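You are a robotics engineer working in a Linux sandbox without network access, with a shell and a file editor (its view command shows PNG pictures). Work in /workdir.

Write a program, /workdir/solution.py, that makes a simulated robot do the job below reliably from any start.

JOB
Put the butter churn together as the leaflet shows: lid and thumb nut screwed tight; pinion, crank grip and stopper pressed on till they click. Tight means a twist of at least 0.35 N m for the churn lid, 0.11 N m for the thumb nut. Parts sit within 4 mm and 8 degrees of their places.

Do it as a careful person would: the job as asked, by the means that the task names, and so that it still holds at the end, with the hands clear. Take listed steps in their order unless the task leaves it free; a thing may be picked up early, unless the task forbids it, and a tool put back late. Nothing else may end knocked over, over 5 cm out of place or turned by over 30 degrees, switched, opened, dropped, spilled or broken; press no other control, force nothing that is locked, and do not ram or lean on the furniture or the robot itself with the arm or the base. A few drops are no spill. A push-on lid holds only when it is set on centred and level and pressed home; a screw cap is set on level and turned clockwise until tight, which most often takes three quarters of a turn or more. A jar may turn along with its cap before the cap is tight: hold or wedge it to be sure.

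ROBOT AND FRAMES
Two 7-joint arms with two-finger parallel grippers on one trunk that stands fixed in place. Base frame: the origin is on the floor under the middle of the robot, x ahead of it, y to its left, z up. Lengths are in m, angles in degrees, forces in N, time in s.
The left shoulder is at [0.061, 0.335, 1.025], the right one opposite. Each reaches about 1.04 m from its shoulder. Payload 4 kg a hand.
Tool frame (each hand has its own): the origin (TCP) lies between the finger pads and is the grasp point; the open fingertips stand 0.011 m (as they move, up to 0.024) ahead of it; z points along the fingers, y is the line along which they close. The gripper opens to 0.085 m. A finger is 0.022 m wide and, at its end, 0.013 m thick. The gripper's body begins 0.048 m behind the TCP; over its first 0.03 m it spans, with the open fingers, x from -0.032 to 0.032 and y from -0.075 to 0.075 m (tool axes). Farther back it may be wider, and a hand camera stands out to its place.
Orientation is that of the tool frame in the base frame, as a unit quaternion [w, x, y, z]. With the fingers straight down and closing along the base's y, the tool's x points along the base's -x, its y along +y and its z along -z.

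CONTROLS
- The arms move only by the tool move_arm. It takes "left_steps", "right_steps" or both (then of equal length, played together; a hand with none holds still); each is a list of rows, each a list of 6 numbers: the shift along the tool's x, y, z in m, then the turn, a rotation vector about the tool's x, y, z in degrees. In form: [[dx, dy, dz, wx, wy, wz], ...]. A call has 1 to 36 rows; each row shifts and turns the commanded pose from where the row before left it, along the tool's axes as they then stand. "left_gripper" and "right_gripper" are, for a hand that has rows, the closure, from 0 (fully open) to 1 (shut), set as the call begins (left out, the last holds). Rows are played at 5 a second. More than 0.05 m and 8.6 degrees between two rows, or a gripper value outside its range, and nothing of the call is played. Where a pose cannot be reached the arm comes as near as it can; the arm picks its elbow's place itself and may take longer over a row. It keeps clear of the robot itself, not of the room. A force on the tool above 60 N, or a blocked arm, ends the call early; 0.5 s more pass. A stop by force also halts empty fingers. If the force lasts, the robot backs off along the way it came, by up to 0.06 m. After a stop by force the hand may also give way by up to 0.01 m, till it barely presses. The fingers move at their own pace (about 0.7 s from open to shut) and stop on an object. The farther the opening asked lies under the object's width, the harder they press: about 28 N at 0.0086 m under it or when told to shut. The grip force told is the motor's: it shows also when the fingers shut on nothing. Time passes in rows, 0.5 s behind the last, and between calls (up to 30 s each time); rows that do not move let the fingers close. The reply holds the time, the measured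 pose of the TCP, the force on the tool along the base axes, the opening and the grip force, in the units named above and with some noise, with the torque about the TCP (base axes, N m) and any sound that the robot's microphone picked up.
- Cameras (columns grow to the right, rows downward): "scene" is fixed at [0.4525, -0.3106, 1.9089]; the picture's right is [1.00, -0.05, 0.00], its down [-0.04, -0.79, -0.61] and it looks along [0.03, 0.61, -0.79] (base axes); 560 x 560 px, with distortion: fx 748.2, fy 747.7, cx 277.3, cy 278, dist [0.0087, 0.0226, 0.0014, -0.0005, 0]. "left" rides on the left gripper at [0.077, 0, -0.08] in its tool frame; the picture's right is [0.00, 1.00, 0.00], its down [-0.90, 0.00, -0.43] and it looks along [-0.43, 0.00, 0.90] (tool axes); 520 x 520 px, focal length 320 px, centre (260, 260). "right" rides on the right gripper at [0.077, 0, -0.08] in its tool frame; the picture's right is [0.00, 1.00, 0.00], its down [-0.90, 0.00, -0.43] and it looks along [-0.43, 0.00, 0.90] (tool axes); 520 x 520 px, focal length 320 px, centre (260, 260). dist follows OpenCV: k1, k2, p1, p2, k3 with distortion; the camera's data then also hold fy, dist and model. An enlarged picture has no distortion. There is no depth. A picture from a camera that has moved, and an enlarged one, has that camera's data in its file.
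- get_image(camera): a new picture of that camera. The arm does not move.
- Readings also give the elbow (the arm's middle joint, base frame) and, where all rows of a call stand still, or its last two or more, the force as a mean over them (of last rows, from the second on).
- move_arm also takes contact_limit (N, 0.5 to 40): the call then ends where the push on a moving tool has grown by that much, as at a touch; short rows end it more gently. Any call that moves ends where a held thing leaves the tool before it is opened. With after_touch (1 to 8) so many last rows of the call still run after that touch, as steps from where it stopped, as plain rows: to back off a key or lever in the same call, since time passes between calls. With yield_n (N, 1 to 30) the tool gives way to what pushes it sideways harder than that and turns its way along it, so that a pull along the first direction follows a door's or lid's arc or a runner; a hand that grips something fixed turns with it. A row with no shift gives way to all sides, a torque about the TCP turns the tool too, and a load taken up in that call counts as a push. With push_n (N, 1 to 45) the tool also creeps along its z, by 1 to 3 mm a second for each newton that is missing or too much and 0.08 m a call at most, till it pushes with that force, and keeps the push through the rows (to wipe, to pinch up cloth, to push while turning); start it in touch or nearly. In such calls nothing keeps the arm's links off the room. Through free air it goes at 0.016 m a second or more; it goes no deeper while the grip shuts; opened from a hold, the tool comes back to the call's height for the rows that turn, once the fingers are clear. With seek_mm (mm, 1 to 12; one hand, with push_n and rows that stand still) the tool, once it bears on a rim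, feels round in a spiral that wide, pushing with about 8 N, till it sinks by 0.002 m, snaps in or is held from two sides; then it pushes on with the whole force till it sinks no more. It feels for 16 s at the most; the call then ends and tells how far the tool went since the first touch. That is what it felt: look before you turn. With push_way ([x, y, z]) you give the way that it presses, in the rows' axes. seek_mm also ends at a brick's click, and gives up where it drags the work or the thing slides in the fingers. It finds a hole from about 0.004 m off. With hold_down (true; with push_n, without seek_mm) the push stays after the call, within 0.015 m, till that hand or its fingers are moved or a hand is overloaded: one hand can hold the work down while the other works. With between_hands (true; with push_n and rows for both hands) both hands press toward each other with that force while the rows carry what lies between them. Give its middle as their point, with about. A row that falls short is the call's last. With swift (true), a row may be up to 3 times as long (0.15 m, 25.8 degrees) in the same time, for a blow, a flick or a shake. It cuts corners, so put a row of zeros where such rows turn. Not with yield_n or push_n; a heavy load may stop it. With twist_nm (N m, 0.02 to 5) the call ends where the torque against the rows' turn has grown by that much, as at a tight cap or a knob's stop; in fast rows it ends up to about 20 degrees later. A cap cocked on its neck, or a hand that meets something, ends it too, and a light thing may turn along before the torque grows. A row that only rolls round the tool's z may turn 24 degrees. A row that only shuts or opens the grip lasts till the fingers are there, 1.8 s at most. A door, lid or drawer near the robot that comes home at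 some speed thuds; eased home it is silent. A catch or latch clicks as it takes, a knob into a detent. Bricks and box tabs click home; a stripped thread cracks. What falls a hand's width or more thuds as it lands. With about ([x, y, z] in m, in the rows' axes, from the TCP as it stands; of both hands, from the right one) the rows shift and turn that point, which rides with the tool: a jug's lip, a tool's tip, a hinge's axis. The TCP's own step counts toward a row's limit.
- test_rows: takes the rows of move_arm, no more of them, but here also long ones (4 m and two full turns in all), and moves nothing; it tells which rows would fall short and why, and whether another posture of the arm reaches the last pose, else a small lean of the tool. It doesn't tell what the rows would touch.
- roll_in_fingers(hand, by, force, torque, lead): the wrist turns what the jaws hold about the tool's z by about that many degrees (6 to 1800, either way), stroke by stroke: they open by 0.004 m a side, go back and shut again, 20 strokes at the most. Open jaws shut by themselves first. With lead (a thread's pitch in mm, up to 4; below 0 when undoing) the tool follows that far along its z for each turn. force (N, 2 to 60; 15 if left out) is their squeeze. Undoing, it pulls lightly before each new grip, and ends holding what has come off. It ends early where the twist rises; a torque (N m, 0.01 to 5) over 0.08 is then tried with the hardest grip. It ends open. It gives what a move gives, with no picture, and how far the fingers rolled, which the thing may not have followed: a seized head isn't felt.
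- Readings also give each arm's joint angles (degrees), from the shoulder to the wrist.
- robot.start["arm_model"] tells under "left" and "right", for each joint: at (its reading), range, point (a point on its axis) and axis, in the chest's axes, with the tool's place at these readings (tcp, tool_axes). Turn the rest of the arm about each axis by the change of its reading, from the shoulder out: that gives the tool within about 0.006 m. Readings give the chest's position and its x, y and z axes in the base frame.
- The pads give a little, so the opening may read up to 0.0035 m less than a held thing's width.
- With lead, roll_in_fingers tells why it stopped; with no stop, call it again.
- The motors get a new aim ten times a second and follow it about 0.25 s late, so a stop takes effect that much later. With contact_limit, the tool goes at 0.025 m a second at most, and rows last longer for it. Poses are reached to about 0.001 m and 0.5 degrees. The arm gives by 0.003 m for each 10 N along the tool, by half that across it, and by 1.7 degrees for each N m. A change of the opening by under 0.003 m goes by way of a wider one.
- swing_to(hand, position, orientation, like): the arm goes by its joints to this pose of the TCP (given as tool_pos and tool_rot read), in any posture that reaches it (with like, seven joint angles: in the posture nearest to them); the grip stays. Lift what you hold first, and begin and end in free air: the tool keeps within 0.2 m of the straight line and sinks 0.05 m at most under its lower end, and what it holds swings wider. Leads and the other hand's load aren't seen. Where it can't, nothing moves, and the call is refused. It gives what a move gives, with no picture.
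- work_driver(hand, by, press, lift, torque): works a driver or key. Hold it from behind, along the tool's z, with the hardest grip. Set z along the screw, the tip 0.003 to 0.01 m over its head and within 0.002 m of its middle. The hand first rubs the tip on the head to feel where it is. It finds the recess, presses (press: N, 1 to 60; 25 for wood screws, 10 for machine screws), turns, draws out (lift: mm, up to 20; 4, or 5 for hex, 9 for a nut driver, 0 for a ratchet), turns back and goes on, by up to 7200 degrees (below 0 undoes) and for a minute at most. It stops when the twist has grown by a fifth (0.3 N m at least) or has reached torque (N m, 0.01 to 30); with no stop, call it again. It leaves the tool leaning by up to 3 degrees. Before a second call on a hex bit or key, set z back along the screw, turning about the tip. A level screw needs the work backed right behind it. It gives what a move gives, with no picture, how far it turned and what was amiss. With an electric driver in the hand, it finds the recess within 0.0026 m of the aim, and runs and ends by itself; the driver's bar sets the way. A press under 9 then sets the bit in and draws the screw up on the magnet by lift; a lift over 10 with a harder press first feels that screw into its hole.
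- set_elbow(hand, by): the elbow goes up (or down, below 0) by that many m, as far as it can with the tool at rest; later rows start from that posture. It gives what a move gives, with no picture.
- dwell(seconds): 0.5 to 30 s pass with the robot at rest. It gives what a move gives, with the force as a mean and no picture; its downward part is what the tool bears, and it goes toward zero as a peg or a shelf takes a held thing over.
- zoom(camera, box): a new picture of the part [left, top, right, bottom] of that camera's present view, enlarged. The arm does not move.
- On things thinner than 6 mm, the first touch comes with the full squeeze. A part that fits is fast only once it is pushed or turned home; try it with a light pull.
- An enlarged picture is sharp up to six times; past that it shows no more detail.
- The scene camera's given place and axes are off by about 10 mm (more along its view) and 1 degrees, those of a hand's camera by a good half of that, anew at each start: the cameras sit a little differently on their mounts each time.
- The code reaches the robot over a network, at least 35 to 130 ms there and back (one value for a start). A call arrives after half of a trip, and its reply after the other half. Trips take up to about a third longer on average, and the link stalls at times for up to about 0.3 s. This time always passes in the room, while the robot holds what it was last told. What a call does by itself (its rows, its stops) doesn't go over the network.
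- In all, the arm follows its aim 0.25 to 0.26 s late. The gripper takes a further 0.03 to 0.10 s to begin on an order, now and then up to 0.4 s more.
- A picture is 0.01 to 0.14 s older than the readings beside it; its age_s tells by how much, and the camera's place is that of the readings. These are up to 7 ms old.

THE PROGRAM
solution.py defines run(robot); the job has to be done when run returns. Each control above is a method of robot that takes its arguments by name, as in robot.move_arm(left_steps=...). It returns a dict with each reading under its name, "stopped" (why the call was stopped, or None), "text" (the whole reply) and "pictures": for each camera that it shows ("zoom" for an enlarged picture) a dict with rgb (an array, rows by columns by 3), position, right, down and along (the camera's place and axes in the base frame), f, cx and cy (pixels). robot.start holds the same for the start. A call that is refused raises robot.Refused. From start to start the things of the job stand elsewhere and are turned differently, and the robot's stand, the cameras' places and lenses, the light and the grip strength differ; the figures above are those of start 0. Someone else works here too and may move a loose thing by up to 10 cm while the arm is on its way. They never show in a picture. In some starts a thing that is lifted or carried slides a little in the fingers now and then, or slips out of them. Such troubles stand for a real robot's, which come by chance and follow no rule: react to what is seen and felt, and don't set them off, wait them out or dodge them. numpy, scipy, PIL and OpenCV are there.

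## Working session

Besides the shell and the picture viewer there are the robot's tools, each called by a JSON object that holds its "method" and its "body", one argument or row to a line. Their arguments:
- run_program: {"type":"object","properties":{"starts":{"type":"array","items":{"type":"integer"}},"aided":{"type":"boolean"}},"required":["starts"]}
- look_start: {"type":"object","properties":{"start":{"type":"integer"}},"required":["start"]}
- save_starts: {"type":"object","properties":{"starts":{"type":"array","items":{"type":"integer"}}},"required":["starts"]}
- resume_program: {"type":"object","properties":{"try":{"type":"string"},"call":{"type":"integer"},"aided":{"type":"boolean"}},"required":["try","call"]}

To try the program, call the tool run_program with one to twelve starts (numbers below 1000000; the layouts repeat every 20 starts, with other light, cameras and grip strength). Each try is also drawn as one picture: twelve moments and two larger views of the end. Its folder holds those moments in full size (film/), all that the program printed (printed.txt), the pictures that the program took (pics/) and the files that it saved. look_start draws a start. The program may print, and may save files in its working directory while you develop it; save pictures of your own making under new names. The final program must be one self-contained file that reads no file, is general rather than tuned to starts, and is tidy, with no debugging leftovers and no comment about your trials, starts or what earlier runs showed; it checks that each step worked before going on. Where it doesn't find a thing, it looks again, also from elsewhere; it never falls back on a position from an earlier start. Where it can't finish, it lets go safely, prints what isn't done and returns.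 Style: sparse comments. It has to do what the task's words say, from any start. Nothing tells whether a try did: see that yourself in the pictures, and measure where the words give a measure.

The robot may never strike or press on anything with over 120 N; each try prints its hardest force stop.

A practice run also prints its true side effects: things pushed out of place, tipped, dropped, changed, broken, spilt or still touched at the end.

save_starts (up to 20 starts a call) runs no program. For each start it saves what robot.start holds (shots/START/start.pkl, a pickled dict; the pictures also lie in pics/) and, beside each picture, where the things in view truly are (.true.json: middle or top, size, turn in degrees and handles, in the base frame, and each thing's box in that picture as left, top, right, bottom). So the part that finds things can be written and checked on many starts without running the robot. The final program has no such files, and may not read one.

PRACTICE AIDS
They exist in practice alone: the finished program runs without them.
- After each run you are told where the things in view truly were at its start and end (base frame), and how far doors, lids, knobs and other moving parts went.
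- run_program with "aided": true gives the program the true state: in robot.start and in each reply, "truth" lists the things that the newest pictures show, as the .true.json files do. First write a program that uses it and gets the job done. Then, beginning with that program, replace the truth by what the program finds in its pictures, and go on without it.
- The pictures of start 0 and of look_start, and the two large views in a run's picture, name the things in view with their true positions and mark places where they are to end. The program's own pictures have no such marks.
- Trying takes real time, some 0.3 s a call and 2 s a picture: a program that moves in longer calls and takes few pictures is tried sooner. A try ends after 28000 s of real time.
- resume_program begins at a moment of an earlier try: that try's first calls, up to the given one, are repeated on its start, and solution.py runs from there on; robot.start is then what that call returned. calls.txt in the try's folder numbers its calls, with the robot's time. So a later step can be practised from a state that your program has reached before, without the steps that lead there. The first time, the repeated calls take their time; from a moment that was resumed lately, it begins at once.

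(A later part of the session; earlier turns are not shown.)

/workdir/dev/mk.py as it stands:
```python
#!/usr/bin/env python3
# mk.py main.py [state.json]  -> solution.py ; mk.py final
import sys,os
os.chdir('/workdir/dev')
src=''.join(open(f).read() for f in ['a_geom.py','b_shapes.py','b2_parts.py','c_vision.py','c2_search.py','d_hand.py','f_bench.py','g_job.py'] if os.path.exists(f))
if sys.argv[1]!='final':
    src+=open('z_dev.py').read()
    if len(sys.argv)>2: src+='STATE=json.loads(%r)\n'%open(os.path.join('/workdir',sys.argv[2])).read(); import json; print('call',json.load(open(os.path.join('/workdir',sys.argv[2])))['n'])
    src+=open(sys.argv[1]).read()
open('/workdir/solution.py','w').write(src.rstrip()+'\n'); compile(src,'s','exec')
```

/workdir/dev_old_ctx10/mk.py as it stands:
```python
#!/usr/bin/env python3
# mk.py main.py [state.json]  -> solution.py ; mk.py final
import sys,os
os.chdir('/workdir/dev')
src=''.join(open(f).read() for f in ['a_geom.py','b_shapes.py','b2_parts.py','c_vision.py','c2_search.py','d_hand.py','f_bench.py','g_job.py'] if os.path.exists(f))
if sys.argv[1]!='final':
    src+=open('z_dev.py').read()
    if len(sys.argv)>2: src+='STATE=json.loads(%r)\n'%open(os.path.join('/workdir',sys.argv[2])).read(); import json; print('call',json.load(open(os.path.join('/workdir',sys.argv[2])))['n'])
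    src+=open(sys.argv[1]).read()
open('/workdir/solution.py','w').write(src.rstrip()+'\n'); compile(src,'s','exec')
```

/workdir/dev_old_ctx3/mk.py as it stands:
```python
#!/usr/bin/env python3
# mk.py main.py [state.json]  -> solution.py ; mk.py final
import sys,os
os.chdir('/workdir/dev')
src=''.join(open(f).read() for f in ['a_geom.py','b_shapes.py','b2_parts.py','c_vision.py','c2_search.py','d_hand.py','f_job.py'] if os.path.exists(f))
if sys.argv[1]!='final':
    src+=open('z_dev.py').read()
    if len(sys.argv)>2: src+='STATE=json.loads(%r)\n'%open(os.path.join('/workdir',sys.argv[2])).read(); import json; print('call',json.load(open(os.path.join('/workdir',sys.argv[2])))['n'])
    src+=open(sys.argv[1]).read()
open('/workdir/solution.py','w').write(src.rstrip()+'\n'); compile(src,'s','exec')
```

```bash
cd /workdir && cat dev/f_bench.py
```

```text
# --------------------------------------------------------------- the bench

GOOD, SURE, POOR = 0.42, 0.52, 0.35
SPARE = 0.022
LOOKOUTS = [Pose(p, pointing(yaw)) for p, yaw in (((0.40, 0.58, 1.08), 0), ((0.60, 0.36, 1.07), -20),
                                                  ((0.62, 0.40, 1.06), -135), ((0.44, 0.60, 1.08), -135))]
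PARKED, CLEAR = Pose((0.28, -0.1, 1.15), pointing(0)), Pose((0.33, 0.42, 1.1), pointing(0))
CALIBRATION = [Pose(p, pointing(yaw, lean)) for p, yaw, lean in (
    ((0.42, 0.50, 1.00), -20, 15), ((0.42, 0.50, 0.98), -90, -22), ((0.42, 0.47, 1.00), -170, 0),
    ((0.52, 0.40, 0.98), -100, 0), ((0.38, 0.58, 1.06), -10, 0))]


def outline_of(points):
    return cv2.convexHull(np.float32(points)[:, :2].copy())


def depth_in(outline, point):
    return cv2.pointPolygonTest(outline, (float(point[0]), float(point[1])), True)


def above(point, height, yaw=-20):
    """Fingers down, with the camera a little on the robot's side of `point`."""
    R = pointing(bearing(point - SHOULDER) + yaw)
    return within_reach(Pose((*point[:2], height), R).shifted(-0.02 * R[:, 0]))


class Bench:
    """Knows where things are, and moves the hand and what it holds among them."""

    def __init__(self, robot):
        self.robot = robot
        self.hand = Hand(robot, "left")
        self.table = 0.74
        self.at, self.last_seen, self.views = {}, {}, {}
        self.churn, self.fallen, self.astray = ["jar"], set(), False
        self.first_places, self.mistaken, self.awkward, self.chosen = [], [], [], Pose()
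        self.held, self.in_hand, self.grip_score, self.seated = None, None, 0.0, False

    def middle(self, name):
        return self.at[name](SHAPES[name].middle)

    def top_of_churn(self):
        return max(self.at[name](SHAPES[name].skin)[:, 2].max() for name in self.churn)

    def put(self, name, pose):
        """Note where a thing is; the churn moves as one, and the block with the dasher that stands in it."""
        if name in ("jar", "lid") and name in self.churn and name in self.at:
            move = pose @ self.at[name].inv()
            self.at.update({other: move @ self.at[other] for other in self.churn})
        if name == "dasher" and pose.tilt < 6:
            self.at["block"] = Pose(pose.p).at_height(self.table)
        self.at[name] = pose

    def forget(self, name):
        self.last_seen[name] = self.middle(name)
        if name in self.churn:
            self.astray = True
        else:
            del self.at[name]
            self.fallen.add(name)

    # ---- moving about

    def obstacles(self, *but):
        return np.vstack([np.zeros((1, 3))] + [pose(SHAPES[name].skin) for name, pose in self.at.items()
                                               if name not in but and name != self.held])

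    def route(self, goal, opening):
        """Rise only as far as the things on the way ask: a load plumb, an empty hand along its axis."""
        here, points = self.hand.aim, self.obstacles()
        boxes = hand_boxes(max(opening or 0, self.hand.opening),
                           self.in_hand(SHAPES[self.held].skin) if self.held else None)
        floor = self.table + 0.012 + max([0.044] + [SHAPES[name].height for name in SHAPES if name not in self.at])
        floor = max(floor, self.top_of_churn() + 0.012) if self.astray else floor
        points = points[points[:, 2] > floor - 0.02]

        def lifted(tool, z):
            return within_reach(tool.at_height(z) if self.held else backed(tool, z - tool.p[2]))

        def free_height(tool, keep):
            z = tool.p[2] + max(floor - lowest(tool, boxes), 0 if keep else -1)
            while z < self.table + 0.45 and clearance(lifted(tool, z), boxes, points) < 0.02:
                z += 0.015
            return z

        def column(tool, z):
            return [lifted(tool, h) for h in np.arange(tool.p[2] + 0.05, z - 0.01, 0.05)]

        stops = [here, goal]
        if min(here.tilt, goal.tilt) < 155 and abs(swing_between(here, goal)) > 40:
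            stops = [here, plumb(here), plumb(goal), goal]
        tools = [here] + [tool for a, b in zip(stops, stops[1:]) for tool in glide(a, b)]
        steps = np.arange(len(tools))
        heights = np.array([free_height(tool, not self.held or k in (0, steps[-1])) for k, tool in enumerate(tools)])
        heights = (heights - 0.045 * np.abs(steps[:, None] - steps)).max(axis=1)
        path = [lifted(tool, z) for tool, z in zip(tools, heights)]
        return column(here, heights[0]) + path[:1], path[1:] + column(goal, heights[-1])[::-1] + [goal]

    def travel(self, goal, opening=None):
        """Go to `goal`; empty fingers take the `opening` on the way."""
        opening = None if self.held else opening
        self.hand.lift_elbow(0.06)
        rise, onward = self.route(goal, opening)
        if rise[-1].p[2] < self.hand.aim.p[2] + 0.002:
            rise = []
        if opening and rise:
            self.hand.go(*rise)
        self.hand.go(*([] if opening else rise), *onward, opening=opening)
        self.hand.lift_elbow(0.06)

    def sticks_out(self, tool):
        """Whether a leaning hand would put wrist or elbow near the other hand, or outside the known free space."""
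        area, elbow = outline_of(self.first_places + [SHOULDER, PARKED.p]), elbow_of(tool, -tool.axis)
        return (min(depth_in(area, elbow), depth_in(area, wrist_of(tool))) < min(depth_in(area, tool.p), 0) - 0.05
                or np.linalg.norm((elbow - PARKED.p)[:2]) < 0.2)

    def merit(self, tool, opening, points):
        """How good a place this is for the hand: room about it, the camera on the robot's side, little lean."""
        turned, boxes = wrist_turn(tool), hand_boxes(opening)
        if not workable(tool) or tool.tilt < 170 and self.sticks_out(tool):
            return -np.inf
        near = points[np.linalg.norm(points - tool.p, axis=1) < 0.35]
        room = min(0.012, *(clearance(pose, boxes, near[near[:, 2] > lowest(pose, boxes)])
                            for pose in [tool] + way_out(tool, self.table + 0.24 - tool.p[2]))) / MM
        failures = sum(int(np.linalg.norm(tool.R - other.R) < 0.5) + int(abs(tool.R[:, 1] @ other.R[:, 1]) > 0.95)
                       for other in self.awkward if np.linalg.norm(tool.p - other.p) < 0.02)
        return (room + 4 * min(room - 3, 0) + 10 * min(room, 0) - max(0, -70 - turned) / 25 - abs(turned + 40) / 200
                - (180 - tool.tilt) / 20 - 7 * failures)

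    def choose(self, options, *but):
        """The best of the (cost, tool, opening, ...) options for the hand, which may touch the things `but`."""
        top, chosen, points = -np.inf, None, self.obstacles(*but)
        for cost, *option in sorted(options, key=lambda option: option[0]):
            if 12 - cost < top:
                break
            value = self.merit(*option[:2], points) - cost
            if value > top:
                top, chosen = value, option
        if chosen is None:
            raise GiveUp("the arm cannot get there")
        self.chosen = chosen[0]
        return chosen

    # ---- looking

    def things(self, view, but):
        return [(SHAPES[name], view.tool @ self.in_hand if name == self.held else pose)
                for name, pose in self.at.items() if name not in but]

    def picture_of(self, name, pose=None, margin=0.035):
        pose = pose or self.at[name]
        view = self.hand.look(pose(SHAPES[name].middle), 2 * SHAPES[name].reach + margin)
        view.screen(view.screens + self.things(view, [name]))
        return view

    def sight(self, name):
        """Find a loose part afresh from close by."""
        view, shape, pose = self.picture_of(name), SHAPES[name], self.at[name]
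        fit = locate(view, shape, [pose], 0.006, (2, 2, 2, 2, 2, 6), 10)
        if pose(shape.skin)[:, 2].min() < self.table + 0.012:
            afresh = identify(view, name, self.middle(name), self.table, name in self.fallen, ON_TABLE)
            if pose.tilt < 30 or fit.score < max(afresh.score - 0.08, GOOD):
                fit = afresh
        if fit.score < GOOD:
            self.mistaken.append((name, self.middle(name)))
            self.forget(name)
            raise Trouble("it is not where it was")
        self.put(name, fit.pose)

    def scan(self, lookout, names):
        """Whatever may be one of `names` in the view from there, as (likeness, name, pose, view)."""
        self.travel(lookout, WIDEST)
        wide = self.hand.look()
        known = self.things(wide, names + self.churn * (names[0] in self.churn) + ["block"] * ("dasher" in names))
        for point, radius in blobs(wide, self.table, known):
            likely = [name for name in names if 0.4 < radius / (LOOKS[name][0] * MM) < 2]
            if not likely:
                continue
            view = self.hand.look(point, 0.1 + 3.5 * radius)
            view.screen(view.screens + known)
            for name in [name for name in likely if shows_hue(view, name)]:
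                fit = identify(view, name, point, self.table, name in self.fallen,
                               ON_TABLE if self.first_places else ROUGHLY, 0.9 * radius)
                middle = fit.pose(SHAPES[name].middle)
                doubts = sum(other == name and np.linalg.norm(middle - p) < 0.01 for other, p in self.mistaken)
                yield likeness(view, name, fit) - 0.05 * doubts, name, fit.pose, view

    def search(self, *names):
        """Look for things from one place after another, until each is surely recognised."""
        lookouts, seen, found = LOOKOUTS, [], {}
        if names[0] in self.last_seen:
            point = self.last_seen[names[0]]
            lookouts = [above(point, self.table + 0.31)] + sorted(LOOKOUTS, key=lambda t: np.linalg.norm(t.p - point))
        for lookout in lookouts:
            unsure = [name for name in names if found.get(name, 0) < SURE]
            if not unsure:
                break
            seen += (entry for entry in self.scan(lookout, unsure) if entry[0] > POOR)
            found = {}
            for name in set(names) - set(self.churn):
                self.at.pop(name, None)
            for score, name, pose, view in sorted(seen, key=lambda entry: -entry[0]):
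                middle = pose(SHAPES[name].middle)
                if name not in found and all(np.linalg.norm(middle - self.middle(other)) > 0.015 for other in found):
                    found[name], self.views[name] = score, view
                    self.put(name, pose)
        return [name for name in names if name not in found]

    def survey(self):
        missing = self.search("jar", *ORDER)
        missing = missing and self.search(*missing)
        if "jar" in missing:
            raise GiveUp("the jar is nowhere to be seen")
        self.calibrate()
        self.first_places = [self.middle(name) for name in self.at]

    def calibrate(self):
        """Find out how the camera sits on the hand, from views of the small parts from several sides."""
        sights = []
        for tool in CALIBRATION:
            self.travel(tool)
            shown = [name for name in ("bush", "gear", "pinion", "nut", "stopper", "crank")
                     if name in self.at and self.hand.shows(self.at[name].p)]
            for name in shown[:3]:
                guess = resting(name, spin(self.at[name].yaw), self.middle(name), self.table)
                fit = locate(self.picture_of(name), SHAPES[name], [guess], 0.018, (3, 3, 3, 0, 0, 6), 8)
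                if fit.score > GOOD:
                    sights.append((name, fit))
        if len(sights) < 4:
            raise GiveUp("too little is in view to measure the camera")
        for _ in range(2):
            self.hand.mount, self.table, places = solve_mount(sights, self.hand.mount)
            sights = [(name, refine([fit.matches[0][0]], SHAPES[name], Pose((*places[name], self.table), fit.pose.R),
                                    (2, 2, 0.01, 0, 0, 0), widths=(0.8, 0.4, 0.3))) for name, fit in sights]
            sights = [(name, fit) for name, fit in sights if fit.matches]
        for name, view in self.views.items():
            view.pose = view.told @ self.hand.mount
            guess = resting(name, spin(self.at[name].yaw), self.middle(name), self.table)
            self.put(name, locate(view, SHAPES[name], [guess], 0.018, ON_TABLE).pose)

    def check_grip(self):
        """Measure how the held part sits in the fingers; it may have slid, swung or rolled between them."""
        name, shape = self.held, SHAPES[self.held]
        if self.hand.opening < 0.002:
            raise Lost("the fingers are empty")
        view = self.picture_of(name, self.load)
        axes, guess, spun = view.tool.R, view.tool @ self.in_hand, 4 if shape.period else 0
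        fit = refine([view], shape, guess, (1.5, 1, 1, 0.7, 2, spun), axes)
        for swing, enough in ((30, self.grip_score - 0.08), (96, GOOD)):
            if fit.score < enough:
                poses = [guess.turned(turn(axes[:, 1], a), view.tool.p) for a in range(-swing, swing + 1, 6)]
                poses += [guess @ Pose(R=spin(a)) for a in range(6, 90, 6) if name == "dasher"]
                starts = [slide(view, shape, pose.shifted(axes[:, 2] * d), 0.012, axes)
                          for pose in poses for d in np.arange(-0.004, 0.02, 0.004)]
                starts.sort(key=lambda start: -start.score)
                fit = best([fit] + [refine([view], shape, start.pose, (4, 1, 4, 1, 5, spun), axes,
                                           (1.5, 1, 0.8, 0.4, 0.3)) for start in starts[:4]])
        self.grip_score = fit.score
        if fit.score > POOR:
            self.in_hand = view.tool.inv() @ fit.pose

    # ---- picking up and putting down

    @property
    def load(self):
        return self.hand.pose @ self.in_hand

    @property
    def skew(self):
        return angle_between(self.in_hand.axis, -UP)

    def tool_for(self, place):
        return place @ self.in_hand.inv()

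    def well_held(self):
        part = PARTS[self.held]
        off = self.in_hand.inv()(UP * tip_reach(part.width)) - part.tips
        centred = np.hypot(*off[:2]) < part.offset + 0.2 * MM * self.skew and -0.0045 < off[2] < 0.007
        return self.skew < part.skew and (self.held == "dasher" or centred and self.grip_score > POOR)

    def upright_grasps(self, name):
        part, pose = PARTS[name], self.at[name]
        for yaw in (0, 180) if SHAPES[name].period == 360 else range(0, 360, 10):
            for lean in range(-32, 33, 8):
                R = pose.R @ pointing(yaw - pose.yaw * (SHAPES[name].period != 360), lean)
                tips = pose(part.tips + UP * 0.009 * abs(np.sin(np.radians(lean))))
                cost = abs(lean - 0.5) / 2 + 10 * (abs(lean) > part.skew)
                yield cost, Pose(tips - R[:, 2] * tip_reach(part.width), R), part.width + SPARE

    def pinches(self, name, point, width, toward):
        """Ways to close on a point of a fallen part, with the hand leaning `toward` that bearing or away from it."""
        boxes, skin = hand_boxes(width), self.at[name](SHAPES[name].skin)
        for yaw in (0, 180):
            for lean in range(-48, 72, 4):
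                R = turn(spin(toward)[:, 1], lean) @ pointing(toward + yaw)
                tool = Pose(self.at[name](point) + R[:, 2] * (0.008 - tip_reach(width)), R)
                tool = tool.raised(max(self.table + 0.0015 - lowest(tool, boxes[:2]), 0))
                if lowest(tool, boxes[2:]) > self.table + 0.003 and clearance(tool, boxes[4:], skin) > -MM:
                    yield lean, tool, width + SPARE

    def fallen_grasps(self, name):
        """The hand leans far toward the part's top, so as to lean the other way in standing it up.

        A part that lies against something may have to be taken by its ends and moved first."""
        part, shape, pose = PARTS[name], SHAPES[name], self.at[name]
        for top in range(0, 360, 15) if pose.tilt > 170 else [bearing(pose.axis)]:
            for lean, *grasp in self.pinches(name, part.waist, part.waist_width, top):
                yield (72 - lean) / 2, *grasp
        if pose.tilt < 120 and shape.reach < 0.03:
            for lean, *grasp in self.pinches(name, shape.middle, shape.height, bearing(pose.axis) + 90):
                yield 55 + abs(lean) / 4, *grasp

    def take_hold(self, name):
        hand = self.hand
        for _ in range(3):
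            upright = self.at[name].tilt < 30
            grasps = self.upright_grasps if upright else self.fallen_grasps
            grasp, opening = self.choose(grasps(name), name)
            self.travel(backed(grasp, 0.06 * -grasp.axis[2]), opening)
            self.sight(name)
            nearest = min((tool for _, tool, wide in grasps(name) if wide == opening),
                          key=lambda tool: np.linalg.norm(tool.R - grasp.R), default=Pose())
            if ((self.at[name].tilt < 30) == upright and np.linalg.norm(nearest.p - grasp.p) < 0.012
                    and np.linalg.norm(nearest.R - grasp.R) < 0.3):
                break
        else:
            raise Trouble("it does not stay in place")
        hand.go(backed(nearest, 0.04 * -grasp.axis[2]), contact_limit=6)
        if hand.go(nearest, speed=0.005, contact_limit=6):
            raise Trouble("the fingers met something")
        self.close_on(name, opening - SPARE)

    def close_on(self, name, width):
        self.hand.set_fingers(0)
        if abs(self.hand.opening - width) > 0.004:
            self.hand.set_fingers(max(width, self.hand.opening) + 0.02)
            raise Trouble("the fingers missed it")
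        self.held, self.in_hand, self.grip_score = name, self.hand.pose.inv() @ self.at[name], SURE + 0.1

    def pick(self, name):
        self.take_hold(name)
        self.hand.go(self.hand.aim.raised(0.03), speed=0.015)
        self.check_grip()

    def release(self, spare=0.012):
        if self.hand.read("ft_force")[2] > 3:
            self.hand.press(1)
        self.at[self.held] = self.load
        self.held, self.seated = None, False
        self.hand.set_fingers(self.hand.opening + spare)

    def lose(self):
        if self.held:
            self.at[self.held] = self.load
            self.forget(self.held)
            self.held, self.seated = None, False

    def lower(self, *places, force=6):
        """Carry the held part through `places` until it is stopped."""
        return self.hand.go(*(self.tool_for(place) for place in places), speed=0.005, contact_limit=force)

    def free_spots(self):
        """Clear spots between the places where things stood at first, the best first."""
        area, points, here = outline_of(self.first_places), self.obstacles(), self.load.p
        radius = np.hypot(*(SHAPES[self.held].skin - SHAPES[self.held].middle)[:, :2].T).max()
        radius = SHAPES[self.held].reach if self.held == "dasher" else radius
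        tall = np.minimum(0.4 * (points[:, 2] - self.table), 0.05)

        def worth(spot):
            room = (np.linalg.norm(points[:, :2] - spot[:2], axis=1) - tall).min() - radius
            return (3 * min(room, 0.015) + min(room, 0.06) + 0.6 * min(depth_in(area, spot), 0.05)
                    - 2 * max(abs(distance_out(spot) - 0.5) - 0.12, 0)
                    - 0.04 * np.linalg.norm((spot - here)[:2]))

        low, high = np.min(self.first_places, axis=0), np.max(self.first_places, axis=0)
        grid = [np.array([x, y, 0]) for x in np.arange(low[0], high[0], 0.02) for y in np.arange(low[1], high[1], 0.02)]
        spots = []
        for spot in sorted([s for s in grid + self.first_places if depth_in(area, s) > -MM], key=worth, reverse=True):
            if all(np.linalg.norm((spot - other)[:2]) > 0.06 for other in spots):
                spots.append(spot)
        return [(100 * (worth(spots[0]) - worth(spot)), spot) for spot in spots[:8]]

    def hindrance(self, spot, top, points):
        """How hard it would be to lean toward the held part's top, once it lies there."""
        part = PARTS[self.held]
        waist = np.append(spot[:2], self.table + 0.025) + spin(top)[:, 0] * (part.waist - SHAPES[self.held].middle)[2]
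        regrasps = [(lean, Pose(waist, turn(spin(top)[:, 1], lean) @ pointing(top))) for lean in (50, 38, 24)]
        return min(70, *(58 - lean - self.merit(tool, part.waist_width + SPARE, points) for lean, tool in regrasps))

    def places_on_table(self):
        """Upright if the hand can lean that far, else lying so that it can lean far in the next grasp."""
        name, part, shape = self.held, PARTS[self.held], SHAPES[self.held]
        boxes, opening, points = hand_boxes(self.hand.opening), self.hand.opening + 0.02, self.obstacles()
        hinge = hinge_between(-self.in_hand.R[2], UP)
        tilts = [(tilt, tilt / 2) for tilt in range(0, part.rights + 1, 4)]
        if self.skew > 40:
            tilts += [(part.lying + more, 40 + more / 2) for more in (0, 6, 12, 18)] + [(180, 110)]
        if name == "dasher" and self.skew < part.skew:
            places = [self.at["block"] @ Pose(UP * BLOCK_FOOT, spin(yaw)) for yaw in range(0, 360, 15)]
            yield from ((0, self.tool_for(place), opening, place) for place in places)
        for spot_cost, spot in self.free_spots():
            for top in range(0, 360, 15):
                hindrance = self.hindrance(spot, top, points) if self.skew > 40 else 0
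                for tilt, cost in tilts:
                    R = spin(top + 90 - bearing(hinge)) @ turn(hinge, tilt)
                    place = Pose((*(spot - R @ shape.middle)[:2], self.table - (shape.skin @ R[2]).min()), R)
                    drop = max(self.table + 0.002 - lowest(self.tool_for(place), boxes), 0)
                    if drop < 0.016:
                        cost += spot_cost + 1.5 * drop / MM + hindrance * (part.rights < tilt < 180)
                        yield cost, self.tool_for(place.raised(drop)), opening, place.raised(drop)

    def let_down(self):
        """Lower the held part over a clear spot, however it hangs, and let go where it touches."""
        name, spot = self.held, self.free_spots()[0][1]
        self.travel(above(spot, self.table + 0.03 + 2 * SHAPES[name].reach))
        self.hand.go(self.hand.aim.at_height(self.table + 0.027), speed=0.005, contact_limit=3)
        self.release(0.03)
        self.forget(name)

    def put_down(self):
        name = self.held
        try:
            tool, _, place = self.choose(self.places_on_table())
        except GiveUp:
            return self.let_down()
        self.travel(tool.raised(0.04))
        self.lower(place.raised(-0.002), force=3)
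        self.release(0.02)
        if place.tilt > 2 or self.grip_score < GOOD:
            self.fallen.add(name)
        upright = place.tilt < max(PARTS[name].rights, 0) + 1
        if not upright:
            self.awkward.append(tool)
        R = turn(hinge_between(place.axis, UP), place.tilt) @ place.R if upright else place.R
        self.at[name] = resting(name, R, place(SHAPES[name].middle), self.table)
```

View /workdir/runs/050_start218/film.png

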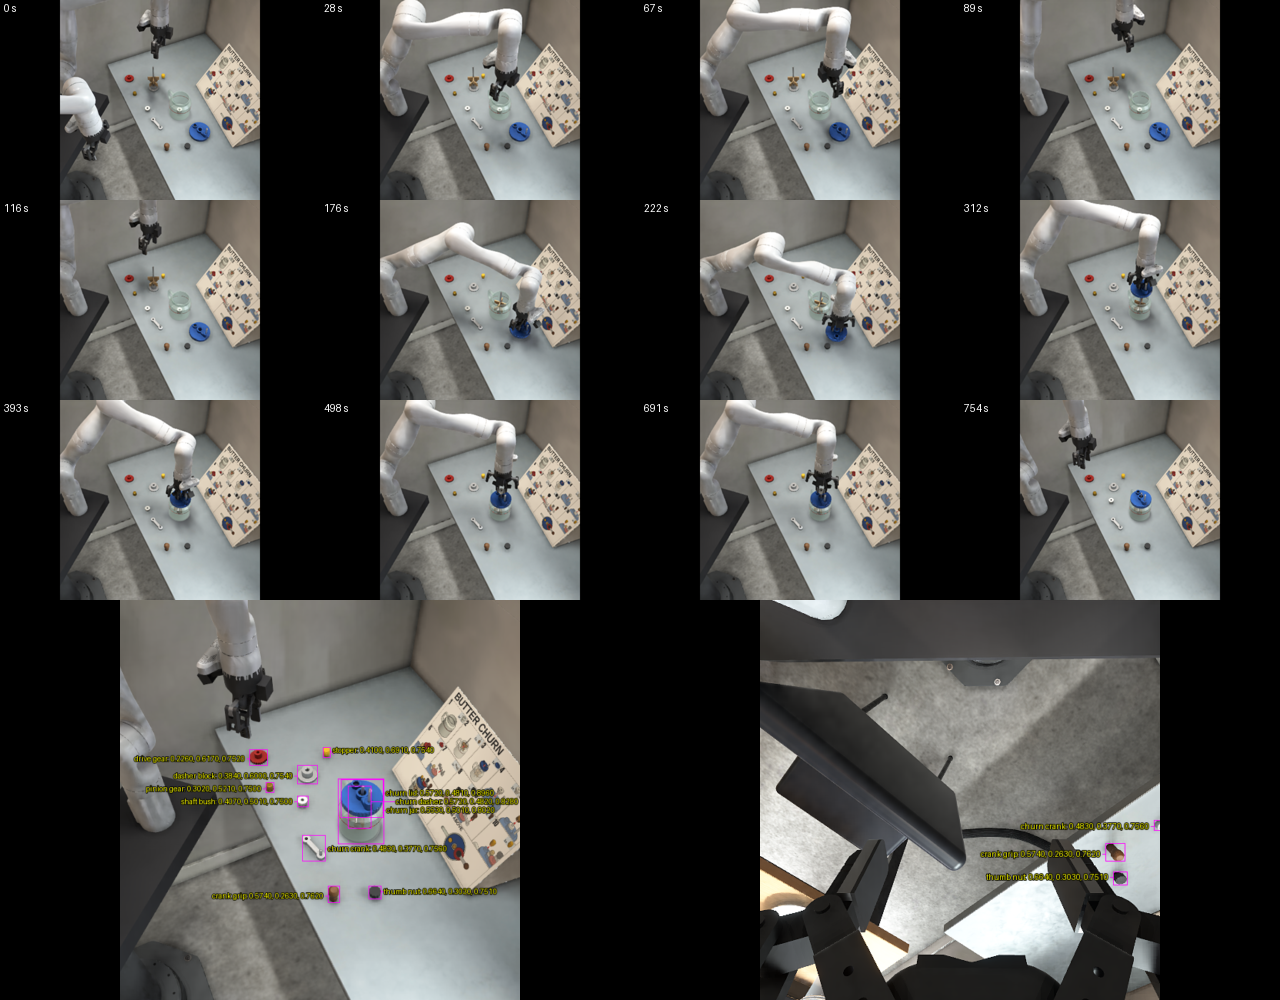

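```bash
cd /workdir && cat dev/d_hand.py
```

```text
# -------------------------------------------------------------------- hand

FINGERS_DOWN = np.diag([-1.0, 1.0, -1.0])
CAMERA = Pose((0.077, 0, -0.08), turn((0, 1, 0), -25.4) @ spin(90))
PICTURE = 520
FOCAL = 320.0
WIDEST = 0.085
SHOULDER = np.array([0.061, 0.335, 1.025])
UPPER_ARM, FOREARM, TOOL_LENGTH, REACH = 0.421, 0.314, 0.31, 0.727
STILL = [0.0] * 6


def pointing(yaw, lean=0.0):
    """Fingers down; `lean` tips them away from the camera's side."""
    return spin(yaw) @ FINGERS_DOWN @ turn((0, 1, 0), -lean)


def tip_reach(opening):
    """How far the fingertips stand ahead of the TCP."""
    return np.sqrt(0.057 ** 2 - (opening / 2 - 0.006) ** 2) - 0.033


def finger_shape(opening):
    half, tip = opening / 2 / MM, tip_reach(opening) / MM
    return Shape([box(64, 150, -100, -48)] + [
        box(length, thick, z0, z1, at=(0, side * (half + gap + thick / 2), 0))
        for side in (-1, 1) for length, thick, gap, z0, z1 in ((23, 18, -0.5, tip - 39, tip + 0.5),
                                                               (40, 45, 1, -50, tip - 36))])


def hand_boxes(opening, load=None):
    """Opposite corners of boxes about the pads, the rest of the hand and the points `load`; tool frame."""
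    half, tip = opening / 2, tip_reach(opening)
    boxes = [(-0.011, half, 0.011, half + 0.014, tip), (-0.011, -half - 0.014, 0.011, -half, tip),
             (-0.02, half, 0.02, half + 0.03, tip - 0.03), (-0.02, -half - 0.03, 0.02, -half, tip - 0.03),
             (-0.032, -0.075, 0.032, 0.075, -0.04), (-0.075, -0.025, 0.11, 0.025, -0.068),
             (-0.05, -0.05, 0.09, 0.05, -0.11)]
    boxes = [[(x0, y0, -0.4), (x1, y1, z1)] for x0, y0, x1, y1, z1 in boxes]
    if load is not None:
        boxes.append([load.min(0), load.max(0)])
    return np.array(boxes)


def lowest(tool, boxes):
    low, high = boxes[:, 0], boxes[:, 1]
    return tool.p[2] + np.minimum(low * tool.R[2], high * tool.R[2]).sum(axis=1).min()


def clearance(tool, boxes, points):
    low, high = boxes[:, 0], boxes[:, 1]
    P = tool.inv()(points)[:, None]
    out = np.maximum(low - P, P - high)
    return float((np.linalg.norm(np.maximum(out, 0), axis=2) + np.minimum(out.max(axis=2), 0)).min(initial=1))


def backed(tool, rise):
    """The tool drawn back along its axis until it is that much higher."""
    return tool.shifted(tool.axis * max(rise, 0) / tool.axis[2])


def wrist_of(tool):
    return tool.p - TOOL_LENGTH * tool.axis


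def distance_out(point):
    return float(np.linalg.norm((point - SHOULDER)[:2]))


def stretch(tool):
    return float(np.linalg.norm(wrist_of(tool) - SHOULDER))


def elbow_of(tool, way=UP):
    """Where the elbow is when it stands out as far as it can toward `way`."""
    span, along = np.clip(stretch(tool), 0.15, UPPER_ARM + FOREARM - MM), unit(wrist_of(tool) - SHOULDER)
    run = (span ** 2 + UPPER_ARM ** 2 - FOREARM ** 2) / (2 * span)
    return SHOULDER + run * along + np.sqrt(UPPER_ARM ** 2 - run ** 2) * unit(way - along * (along @ way))


def reachable(tool, spare=0.0):
    return (distance_out(wrist_of(tool)) > 0.26 and stretch(tool) < REACH - spare
            and angle_between(wrist_of(tool) - elbow_of(tool), tool.axis) < 112)


def wrist_turn(tool):
    """The hand's yaw against the arm's own bearing; the wrist's range is about -340 to 0."""
    return wrap(bearing(-tool.R[:, 0]) - bearing(tool.p - SHOULDER) + 170) - 170


def workable(tool):
    """Whether the hand can come down to this pose and go back up."""
    return -300 < wrist_turn(tool) < -12 and reachable(tool, 0.012) and reachable(backed(tool, 0.06), 0.012)


def plumb(tool):
    return tool.turned(turn(hinge_between(tool.axis, -UP), 180 - tool.tilt), tool.p)


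def swing_between(a, b):
    return wrist_turn(b) + bearing(b.p - SHOULDER) - wrist_turn(a) - bearing(a.p - SHOULDER)


def glide(a, b):
    """Poses after `a` up to `b`, turning the way that the wrist can."""
    swing = swing_between(a, b)
    rest = Rotation.from_matrix((spin(swing) @ a.R).T @ b.R).as_rotvec(degrees=True)
    count = 1 + int(np.linalg.norm((b.p - a.p)[:2]) / 0.03 + (abs(swing) + np.linalg.norm(rest)) / 15)
    return [Pose(a.p + share * (b.p - a.p), spin(share * swing) @ a.R @ turn(rest, share))
            for share in np.linspace(0, 1, count + 1)[1:]]


def within_reach(tool):
    """The nearest pose that the arm can take: less lean toward the shoulder, else nearer or farther."""
    for _ in range(60):
        if reachable(tool):
            break
        out = unit((tool.p - SHOULDER) * [1, 1, 0])
        if distance_out(wrist_of(tool)) < 0.3:
            tool = tool.shifted(0.005 * out)
        elif tool.axis @ out < -0.01:
            tool = tool.turned(turn(np.cross(out, UP), 1), tool.p)
        else:
            tool = tool.shifted(-0.005 * out)
    return tool


def way_out(tool, rise):
    """Poses that draw the tool back along its axis, as far as the arm lets it."""
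    return [within_reach(backed(tool, r)) for r in np.linspace(0, rise, 2 + int(max(rise, 0) / 0.06))[1:]]


class Trouble(Exception):
    """A step did not go as planned; it can be begun afresh."""


class Lost(Trouble):
    """What the hand held has left it."""


class GiveUp(Exception):
    """The job cannot be finished."""


class Hand:
    """One arm. Rows count from the commanded pose, so `aim` keeps an estimate of it."""

    def __init__(self, robot, side):
        self.robot, self.side = robot, side
        self.reply = robot.start
        self.aim = self.pose
        self.mount = Pose()
        self.heard = ""

    def read(self, name):
        return self.reply[f"{self.side}_{name}"]

    @property
    def pose(self):
        w, x, y, z = self.read("tool_rot")
        return Pose(self.read("tool_pos"), Rotation.from_quat([x, y, z, w]).as_matrix())

    @property
    def opening(self):
        return self.read("opening")

    def note(self, reply):
        self.reply = reply
        self.heard += " " + str(reply.get("heard", ""))
        return reply["stopped"]

    def send(self, rows, **options):
        stopped = self.note(self.robot.move_arm(**{f"{self.side}_steps": np.array(rows).tolist()}, **options))
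        for row in rows:
            self.aim = self.aim @ small_move(np.concatenate([row[:3], np.radians(row[3:])]))
        return stopped or ("out of reach" if "out of reach" in self.reply["text"] else None)

    def play(self, rows, opening=None, **options):
        """Returns why the rows ended early, if that is a stop which `options` ask for."""
        grip = {} if opening is None else {f"{self.side}_gripper": float(np.clip(1 - opening / WIDEST, 0, 1))}
        stopped = None
        for i in range(0, len(rows), 36):
            stopped = stopped or self.send(rows[i:i + 36], **grip, **options)
        if np.any(rows) or options:
            before = self.aim.p
            while not (stopped or options) and min(np.linalg.norm(self.pose.p - self.aim.p) - 2 * MM,
                                                   np.linalg.norm(self.pose.p - before) - 0.5 * MM) > 0:
                before = self.pose.p
                stopped = self.send([STILL] * 2)
            self.follow()
        if stopped:
            self.aim = self.pose
            if "left the tool" in stopped:
                raise Lost("it left the fingers")
            if stopped == "out of reach" or not {"contact_limit", "twist_nm", "seek_mm"} & set(options):
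                raise Trouble(stopped)
        return stopped

    def follow(self):
        off = self.aim.inv() @ self.pose
        error = np.concatenate([off.p, Rotation.from_matrix(off.R).as_rotvec()])
        large = np.abs(error) > np.repeat([2 * MM, np.radians(1.2)], 3)
        self.aim = self.aim @ small_move(error * np.where(large, 1, 0.25))

    def rows(self, path, speed=0.03, rate=8.2):
        """Rows through the poses of `path`, each at most `speed` m and `rate` degrees."""
        rows, here = [], self.aim
        for goal in path:
            swing = Rotation.from_matrix(here.R.T @ goal.R).as_rotvec(degrees=True)
            shift = goal.p - here.p
            n = int(max(np.linalg.norm(shift) / speed, np.linalg.norm(swing) / rate)) + 1
            R = here.R
            for _ in range(n):
                rows.append(np.concatenate([R.T @ shift, swing]) / n)
                R = R @ Rotation.from_rotvec(swing / n, degrees=True).as_matrix()
            here = goal
        return rows

    def go(self, *path, opening=None, speed=0.03, **options):
        rows = self.rows(path, speed)
        return self.play(rows[:-1] + [0.7 * rows[-1], 0.3 * rows[-1], STILL], opening, **options)

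    def set_fingers(self, opening):
        self.play([STILL], opening)

    def press(self, force, rows=(STILL,) * 5, **options):
        return self.play(list(rows), push_n=float(force), push_way=(self.aim.R.T @ -UP).tolist(), **options)

    def clockwise(self, angle, pivot, rate):
        """Rows that turn the tool about the upright through `pivot`."""
        turns = np.linspace(0, angle, int(np.ceil(angle / rate)) + 1)[1:]
        return self.rows([self.aim.turned(spin(-a), pivot) for a in turns])

    def roll(self, angle, torque, pitch):
        """Run a nut down between the fingers; whether it came to a stop."""
        stopped = self.note(self.robot.roll_in_fingers(hand=self.side, by=angle, force=20, torque=torque, lead=pitch))
        self.aim = self.pose
        return bool(stopped)

    def lift_elbow(self, sag=0.0):
        if self.pose.tilt > 170 and elbow_of(self.pose)[2] - self.read("elbow")[2] > sag:
            self.note(self.robot.set_elbow(hand=self.side, by=0.15))
            self.aim = self.pose

    def shows(self, point):
        x, y, z = (self.pose @ CAMERA).inv()(point)
        u, v = FOCAL * x / z, FOCAL * y / z
        return z > 0 and abs(u) < 215 and -215 < v < (170 if abs(u) < 1000 * self.opening - 20 else 25)

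    def look(self, point=None, size=None):
        """A picture of `size` m about `point`, or of the camera's whole view."""
        box = (0, 0, PICTURE, PICTURE)
        if point is not None:
            x, y, z = (self.pose @ CAMERA @ self.mount).inv()(point)
            z = max(z, 0.01)
            half = int(np.clip(FOCAL * size / z / 2, 43, PICTURE / 2))
            u, v = np.clip(PICTURE / 2 + FOCAL * np.array([x, y]) / z, half, PICTURE - half).astype(int)
            box = (u - half, v - half, u + half, v + half)
        reply = self.robot.zoom(camera=self.side, box=[int(b) for b in box])
        view = View(reply["pictures"]["zoom"], self.mount)
        view.tool = view.told @ CAMERA.inv()
        view.screen([(finger_shape(self.opening), view.tool)])
        return view
```

```bash
cd /workdir && cat dev/e0.py dev/cl.sh; python3 dev/mk.py e0.py; awk '{printf "%s:%s:%s ", $1,$2,substr($4,1,1)} NR>260{exit}' runs/050_start218/calls.txt | cut -c1-2600; ls runs/050_start218/pics | grep -c png
```

```text
#!/bin/bash
# cl.sh RUN firstcall lastcall [width]
awk -v a=$2 -v b=$3 '{ if (match($0,/#[0-9]+ t/)) n=substr($0,RSTART+1,RLENGTH-3)+0; if (n>=a && n<=b) print }' /workdir/runs/$1/log.txt | sed 's/ el \[[^]]*\]//; s/move_arm //; s/ q7 [-0-9.]*//; s/the force on the tool changed by as much as was asked.*/TOUCH/; s/(left hand)//; s/steps: //; s/contact_limit/cl/; s/{hand: left, by: 1800, force: 20, torque: 0.07, lead: 1.25}//' | cut -c1-${4:-170}
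1:2.8:m 2:4.4:m 3:4.5:z 4:4.7:z 5:7.3:z 6:10.6:z 7:12.2:z 8:13.5:z 9:14.5:z 10:15.7:z 11:17.0:z 12:18.2:z 13:19.9:z 14:20.9:z 15:22.4:z 16:23.4:z 17:27.6:m 18:28.6:m 19:28.7:z 20:28.9:z 21:31.8:z 22:34.5:z 23:37.3:z 24:39.8:z 25:40.7:z 26:41.3:z 27:42.6:z 28:43.8:z 29:44.6:z 30:45.5:z 31:46.6:z 32:47.6:z 33:49.5:z 34:55.4:m 35:55.5:z 36:55.7:z 37:56.6:z 38:57.3:z 39:58.4:z 40:59.2:z 41:60.4:z 42:61.3:z 43:62.4:z 44:63.2:z 45:63.9:z 46:64.6:z 47:65.5:z 48:66.1:z 49:67.0:z 50:70.9:m 51:71.9:m 52:72.0:z 53:72.2:z 54:73.2:z 55:74.7:z 56:76.5:z 57:77.6:z 58:78.7:z 59:79.4:z 60:80.1:z 61:80.8:z 62:81.5:z 63:82.4:z 64:83.3:z 65:84.2:z 66:85.0:z 67:85.8:z 68:86.5:z 69:87.3:z 70:88.2:z 71:89.0:z 72:89.8:z 73:97.0:m 74:98.0:m 75:98.1:z 76:98.3:z 77:98.5:z 78:103.0:m 79:103.2:z 80:103.3:z 81:103.6:z 82:108.1:m 83:108.2:z 84:108.4:z 85:108.6:z 86:111.7:m 87:111.8:z 88:111.9:z 89:112.1:z 90:116.3:m 91:116.4:z 92:116.5:z 93:116.7:z 94:120.5:m 95:121.5:m 96:121.6:z 97:125.7:m 98:126.8:m 99:126.9:z 100:128.9:m 101:131.5:m 102:132.7:m 103:134.3:m 104:134.4:z 105:138.5:m 106:139.5:m 107:139.6:z 108:139.8:z 109:141.5:m 110:141.6:z 111:147.1:m 112:149.5:m 113:151.1:m 114:152.7:m 115:153.7:m 116:155.5:m 117:155.6:z 118:165.7:m 119:166.9:m 120:167.0:z 121:170.2:m 122:173.1:m 123:174.3:m 124:175.9:m 125:176.0:z 126:184.9:m 127:187.5:m 128:188.5:m 129:190.0:m 130:191.4:m 131:191.5:z 132:194.5:m 133:197.3:m 134:198.5:m 135:200.1:m 136:200.2:z 137:205.1:m 138:206.1:m 139:208.8:m 140:209.8:m 141:211.2:m 142:213.1:m 143:213.2:z 144:216.1:m 145:218.9:m 146:220.1:m 147:221.8:m 148:221.8:z 149:229.8:m 150:231.4:m 151:231.5:z 152:231.7:z 153:232.2:z 154:234.1:m 155:234.2:z 156:242.3:m 157:244.3:m 158:245.3:m 159:247.7:m 160:248.7:m 161:250.1:m 162:251.6:m 163:251.7:z 164:254.5:m 165:257.4:m 166:258.6:m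 167:260.2:m 168:260.3:z 169:263.5:m 170:266.1:m 171:267.3:m 172:268.8:m 173:270.2:m 174:270.3:z 175:273.0:m 176:275.6:m 177:277.4:m 178:279.0:m 179:279.1:z 180:288.3:m 181:291.7:m 182:291.8:z 183:292.0:z 184:292.4:z 185:294.2:m 186:295.3:m 187:295.4:z 188:297.0:m 189:300.3:m 190:301.9:m 191:304.3:m 192:305.3:m 193:307.4:m 194:308.4:m 195:308.5:z 196:308.6:z 197:309.1:z 198:312.1:m 199:313.1:m 200:313.2:z 201:314.8:m 202:318.4:m 203:320.0:m 204:322.6:m 205:323.6:m 206:325.9:m 207:326.9:m 208:327.0:z 209:327.2:z 210:327.8:z 211:329.7:m 212:329.8:z 213:331.6:m 214:335.1:m 215:336.7:m 216:338.7:m 217:340.3:m 218:341.3:m 219:342.9:m 220:343.9:m 221:350.1:m 222:351.1:s 223:352.7:m 224:355.9:m 225:357.3:m 226:366.5:m 227:368.1:m 228:369.1:m 229:370.7:m 230:371.7:m 231:377.9:m 232:378.9:m 233:37
177
```

{"method": "run_program", "body": {
  "starts": [214,218,219],
  "aided": true
}}

```text
start 214: the program ran to its end; ended at 586 s after 465 calls; force stops 0; side effects: none; picture: runs/051_start214/film.png
truly, at the start (base frame, m): churn jar middle [0.538, 0.544, 0.802], turned -23.0 degrees; churn dasher middle [0.403, 0.639, 0.829], turned 51.0 degrees; shaft bush middle [0.389, 0.528, 0.75], turned 39.0 degrees; drive gear middle [0.281, 0.589, 0.752], turned 37.0 degrees; churn crank middle [0.481, 0.319, 0.756], turned -32.0 degrees; churn lid middle [0.691, 0.356, 0.782], turned -23.0 degrees; pinion gear middle [0.431, 0.481, 0.75], turned 23.0 degrees; thumb nut middle [0.562, 0.294, 0.751], turned 55.0 degrees; crank grip middle [0.78, 0.287, 0.762], turned 18.0 degrees; stopper middle [0.285, 0.668, 0.754], turned 50.0 degrees; dasher block middle [0.403, 0.639, 0.754], turned 51.0 degrees
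truly, at the end (base frame, m): churn jar middle [0.538, 0.544, 0.802], turned -23.0 degrees; churn dasher middle [0.403, 0.639, 0.829], turned 51.0 degrees; shaft bush middle [0.389, 0.528, 0.75], turned 39.0 degrees; drive gear middle [0.281, 0.589, 0.752], turned 37.0 degrees; churn crank middle [0.481, 0.319, 0.756], turned -32.0 degrees; churn lid middle [0.691, 0.356, 0.782], turned -23.0 degrees; pinion gear middle [0.431, 0.481, 0.75], turned 23.0 degrees; thumb nut middle [0.562, 0.294, 0.751], turned 55.0 degrees; crank grip middle [0.78, 0.287, 0.762], turned 18.0 degrees; stopper middle [0.285, 0.668, 0.754], turned 50.0 degrees; dasher block middle [0.403, 0.639, 0.754], turned 51.0 degrees
Stopped: out of reach. Not fitted: dasher, lid, bush, pinion, gear, crank, nut, grip, stopper

start 218: the program ran to its end; ended at 862 s after 532 calls; force stops 0; side effects: none; picture: runs/051_start218/film.png
truly, at the start (base frame, m): churn jar middle [0.548, 0.502, 0.802], turned -38.0 degrees; churn dasher middle [0.384, 0.6, 0.829], turned 65.0 degrees; shaft bush middle [0.407, 0.444, 0.75], turned 12.0 degrees; drive gear middle [0.226, 0.617, 0.752], turned 68.0 degrees; churn crank middle [0.483, 0.377, 0.756], turned -32.0 degrees; churn lid middle [0.699, 0.403, 0.782], turned -30.0 degrees; pinion gear middle [0.302, 0.521, 0.75], turned 12.0 degrees; thumb nut middle [0.664, 0.303, 0.751], turned 52.0 degrees; crank grip middle [0.574, 0.263, 0.762], turned 67.0 degrees; stopper middle [0.41, 0.691, 0.754], turned 70.0 degrees; dasher block middle [0.384, 0.6, 0.754], turned 65.0 degrees
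truly, at the end (base frame, m): churn jar middle [0.569, 0.515, 0.802], turned -69.0 degrees; churn dasher middle [0.579, 0.49, 0.828], turned 12.0 degrees; shaft bush middle [0.404, 0.501, 0.75], turned 7.0 degrees; drive gear middle [0.226, 0.617, 0.752], turned 68.0 degrees; churn crank middle [0.483, 0.377, 0.756], turned -32.0 degrees; churn lid middle [0.579, 0.49, 0.896], turned -84.0 degrees; pinion gear middle [0.302, 0.521, 0.75], turned 12.0 degrees; thumb nut middle [0.664, 0.303, 0.751], turned 52.0 degrees; crank grip middle [0.574, 0.263, 0.762], turned 67.0 degrees; stopper middle [0.41, 0.691, 0.754], turned 70.0 degrees; dasher block middle [0.384, 0.6, 0.754], turned 65.0 degrees
Stopped: it does not go on. Not fitted: bush, pinion, gear, crank, nut, grip, stopper
lid@225:T it has slid in the fingers; lid@250:T it does not go on; lid@262:T it does not go on; lid@274:T it does not go on; bush@354:T it does not go on; bush@366:T it does not go on; bush@377:T it does not go on; bush@380:T it has slid in the fingers; bush@395:T it has slid in the fingers; bush@422:T it does not go on; bush@434:T it does not go on; bush@439:T it has slid in the fingers; bush@463:T it does not go on; bush@467:T it has slid in the fingers; bush@491:T it does not go on; bush@502:T it does not go on; bush@515:T it does not go on; bush@527:T it does not go on

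start 219: the program ran to its end; ended at 598 s after 291 calls; force stops 0; side effects: none; picture: runs/051_start219/film.png
truly, at the start (base frame, m): churn jar middle [0.53, 0.545, 0.802], turned -56.0 degrees; churn dasher middle [0.457, 0.681, 0.829], turned 34.0 degrees; shaft bush middle [0.399, 0.464, 0.75], turned 71.0 degrees; drive gear middle [0.253, 0.634, 0.752], turned 75.0 degrees; churn crank middle [0.512, 0.306, 0.756], turned -54.0 degrees; churn lid middle [0.693, 0.347, 0.782], turned -12.0 degrees; pinion gear middle [0.382, 0.541, 0.75], turned 78.0 degrees; thumb nut middle [0.594, 0.26, 0.751], turned 48.0 degrees; crank grip middle [0.66, 0.181, 0.762], turned 16.0 degrees; stopper middle [0.317, 0.674, 0.754], turned 66.0 degrees; dasher block middle [0.457, 0.681, 0.754], turned 34.0 degrees
truly, at the end (base frame, m): churn jar middle [0.539, 0.543, 0.802], turned -69.0 degrees; churn dasher middle [0.548, 0.518, 0.828], turned 1.0 degrees; shaft bush middle [0.549, 0.518, 0.883], turned 42.0 degrees; drive gear middle [0.561, 0.485, 0.906], turned -5.0 degrees; churn crank middle [0.571, 0.455, 0.934], turned -72.0 degrees; churn lid middle [0.549, 0.518, 0.896], turned -70.0 degrees; pinion gear middle [0.548, 0.518, 0.904], turned 31.0 degrees; thumb nut middle [0.561, 0.484, 0.942], turned -51.0 degrees; crank grip middle [0.581, 0.426, 0.951], turned 25.0 degrees; stopper middle [0.537, 0.55, 0.885], turned -14.0 degrees
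The churn is put together.
```

```bash
cd /workdir && bash dev/cl.sh 051_start214 1 33 330 | grep -v "zoom" | head -40
```

```text
#1 t2.2 {right_8} (321.4,438.1,1102.3 yaw 0.0 tilt 0.0) F [0.3, 0.0, -0.4] Tz 0.02 w 0.0851
> search jar dasher lid bush pinion gear crank nut grip stopper
 #2 t4.6 {9, gripper: 0.0} (400.4,579.6,1078.6 yaw 0.0 tilt 0.0) F [0.1, 0.4, 0.3] Tz -0.01 w 0.0851
 locate jar Fit(714.1,735.0,740.5 yaw -138.1 tilt 0.5) s=0.25
 locate lid Fit(713.1,613.6,739.6 yaw 167.2 tilt 0.6) s=0.30
 locate jar Fit(561.2,537.1,738.6 yaw -23.0 tilt 0.3) s=0.68
 locate lid Fit(555.8,537.9,740.4 yaw -114.0 tilt 0.1) s=0.30
 locate jar Fit(281.7,590.9,740.0 yaw 28.7 tilt 0.1) s=0.13
 locate dasher Fit(300.1,638.5,748.0 yaw 12.6 tilt 0.5) s=0.11
 locate bush Fit(278.9,591.5,740.0 yaw -0.0 tilt 0.1) s=0.38
 locate gear Fit(281.4,590.9,736.3 yaw -3.8 tilt 0.2) s=0.85
 locate nut Fit(279.2,591.2,739.9 yaw -8.7 tilt 0.2) s=0.38
 locate grip Fit(280.0,589.8,739.9 yaw 0.0 tilt 0.1) s=0.30
 locate jar Fit(403.3,623.2,739.9 yaw 145.2 tilt 0.7) s=0.14
 locate dasher Fit(403.9,641.7,746.4 yaw -39.3 tilt 0.9) s=0.65
 locate bush Fit(388.9,531.0,739.8 yaw -0.0 tilt 0.6) s=0.93
 locate pinion Fit(382.6,533.2,739.8 yaw 0.2 tilt 0.4) s=0.33
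 locate crank Fit(430.8,485.6,740.1 yaw 139.7 tilt 0.2) s=0.22
 locate nut Fit(388.7,531.2,740.0 yaw -7.6 tilt 0.3) s=0.52
 locate dasher Fit(299.1,638.0,748.1 yaw 10.6 tilt 0.3) s=0.09
 locate bush Fit(289.1,670.2,739.9 yaw -0.3 tilt 0.2) s=0.27
 locate pinion Fit(284.2,670.6,740.0 yaw 16.1 tilt 0.1) s=0.48
 locate gear Fit(286.9,668.9,739.7 yaw -4.5 tilt 0.1) s=0.12
 locate crank Fit(287.4,611.6,739.5 yaw 92.8 tilt 0.3) s=0.19
 locate nut Fit(282.7,667.6,739.8 yaw -14.5 tilt 0.1) s=0.27
 locate grip Fit(284.2,664.6,739.6 yaw 0.1 tilt 0.3) s=0.24
 locate stopper Fit(286.0,669.4,739.4 yaw -0.4 tilt 0.4) s=0.49
 locate bush Fit(454.3,342.8,739.7 yaw 0.0 tilt 0.2) s=0.23
 locate pinion Fit(455.7,340.3,740.1 yaw 20.7 tilt 0.2) s=0.25
 locate crank Fit(456.6,338.5,739.8 yaw -31.7 tilt 0.3) s=0.69
 locate nut Fit(456.0,340.9,740.0 yaw 8.1 tilt 0.2) s=0.26
 locate bush Fit(559.8,302.0,740.0 yaw 0.1 tilt 0.2) s=0.34
 locate pinion Fit(560.9,298.4,739.9 yaw -2.6 tilt 0.2) s=0.25
 locate crank Fit(566.2,294.1,740.7 yaw 167.4 tilt 0.4) s=0.36
 locate nut Fit(563.4,297.9,740.0 yaw -4.5 tilt 0.7) s=0.87
 locate dasher Fit(392.4,521.8,748.1 yaw 9.8 tilt 0.5) s=0.11
 locate bush Fit(426.6,485.3,740.0 yaw 0.0 tilt 0.2) s=0.24
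 locate pinion Fit(432.0,484.4,739.5 yaw -12.0 tilt 0.6) s=0.64
 locate crank Fit(387.3,523.9,739.6 yaw -41.1 tilt 0.4) s=0.23
 locate nut Fit(427.8,481.8,740.1 yaw -12.3 tilt 0.2) s=0.28
```

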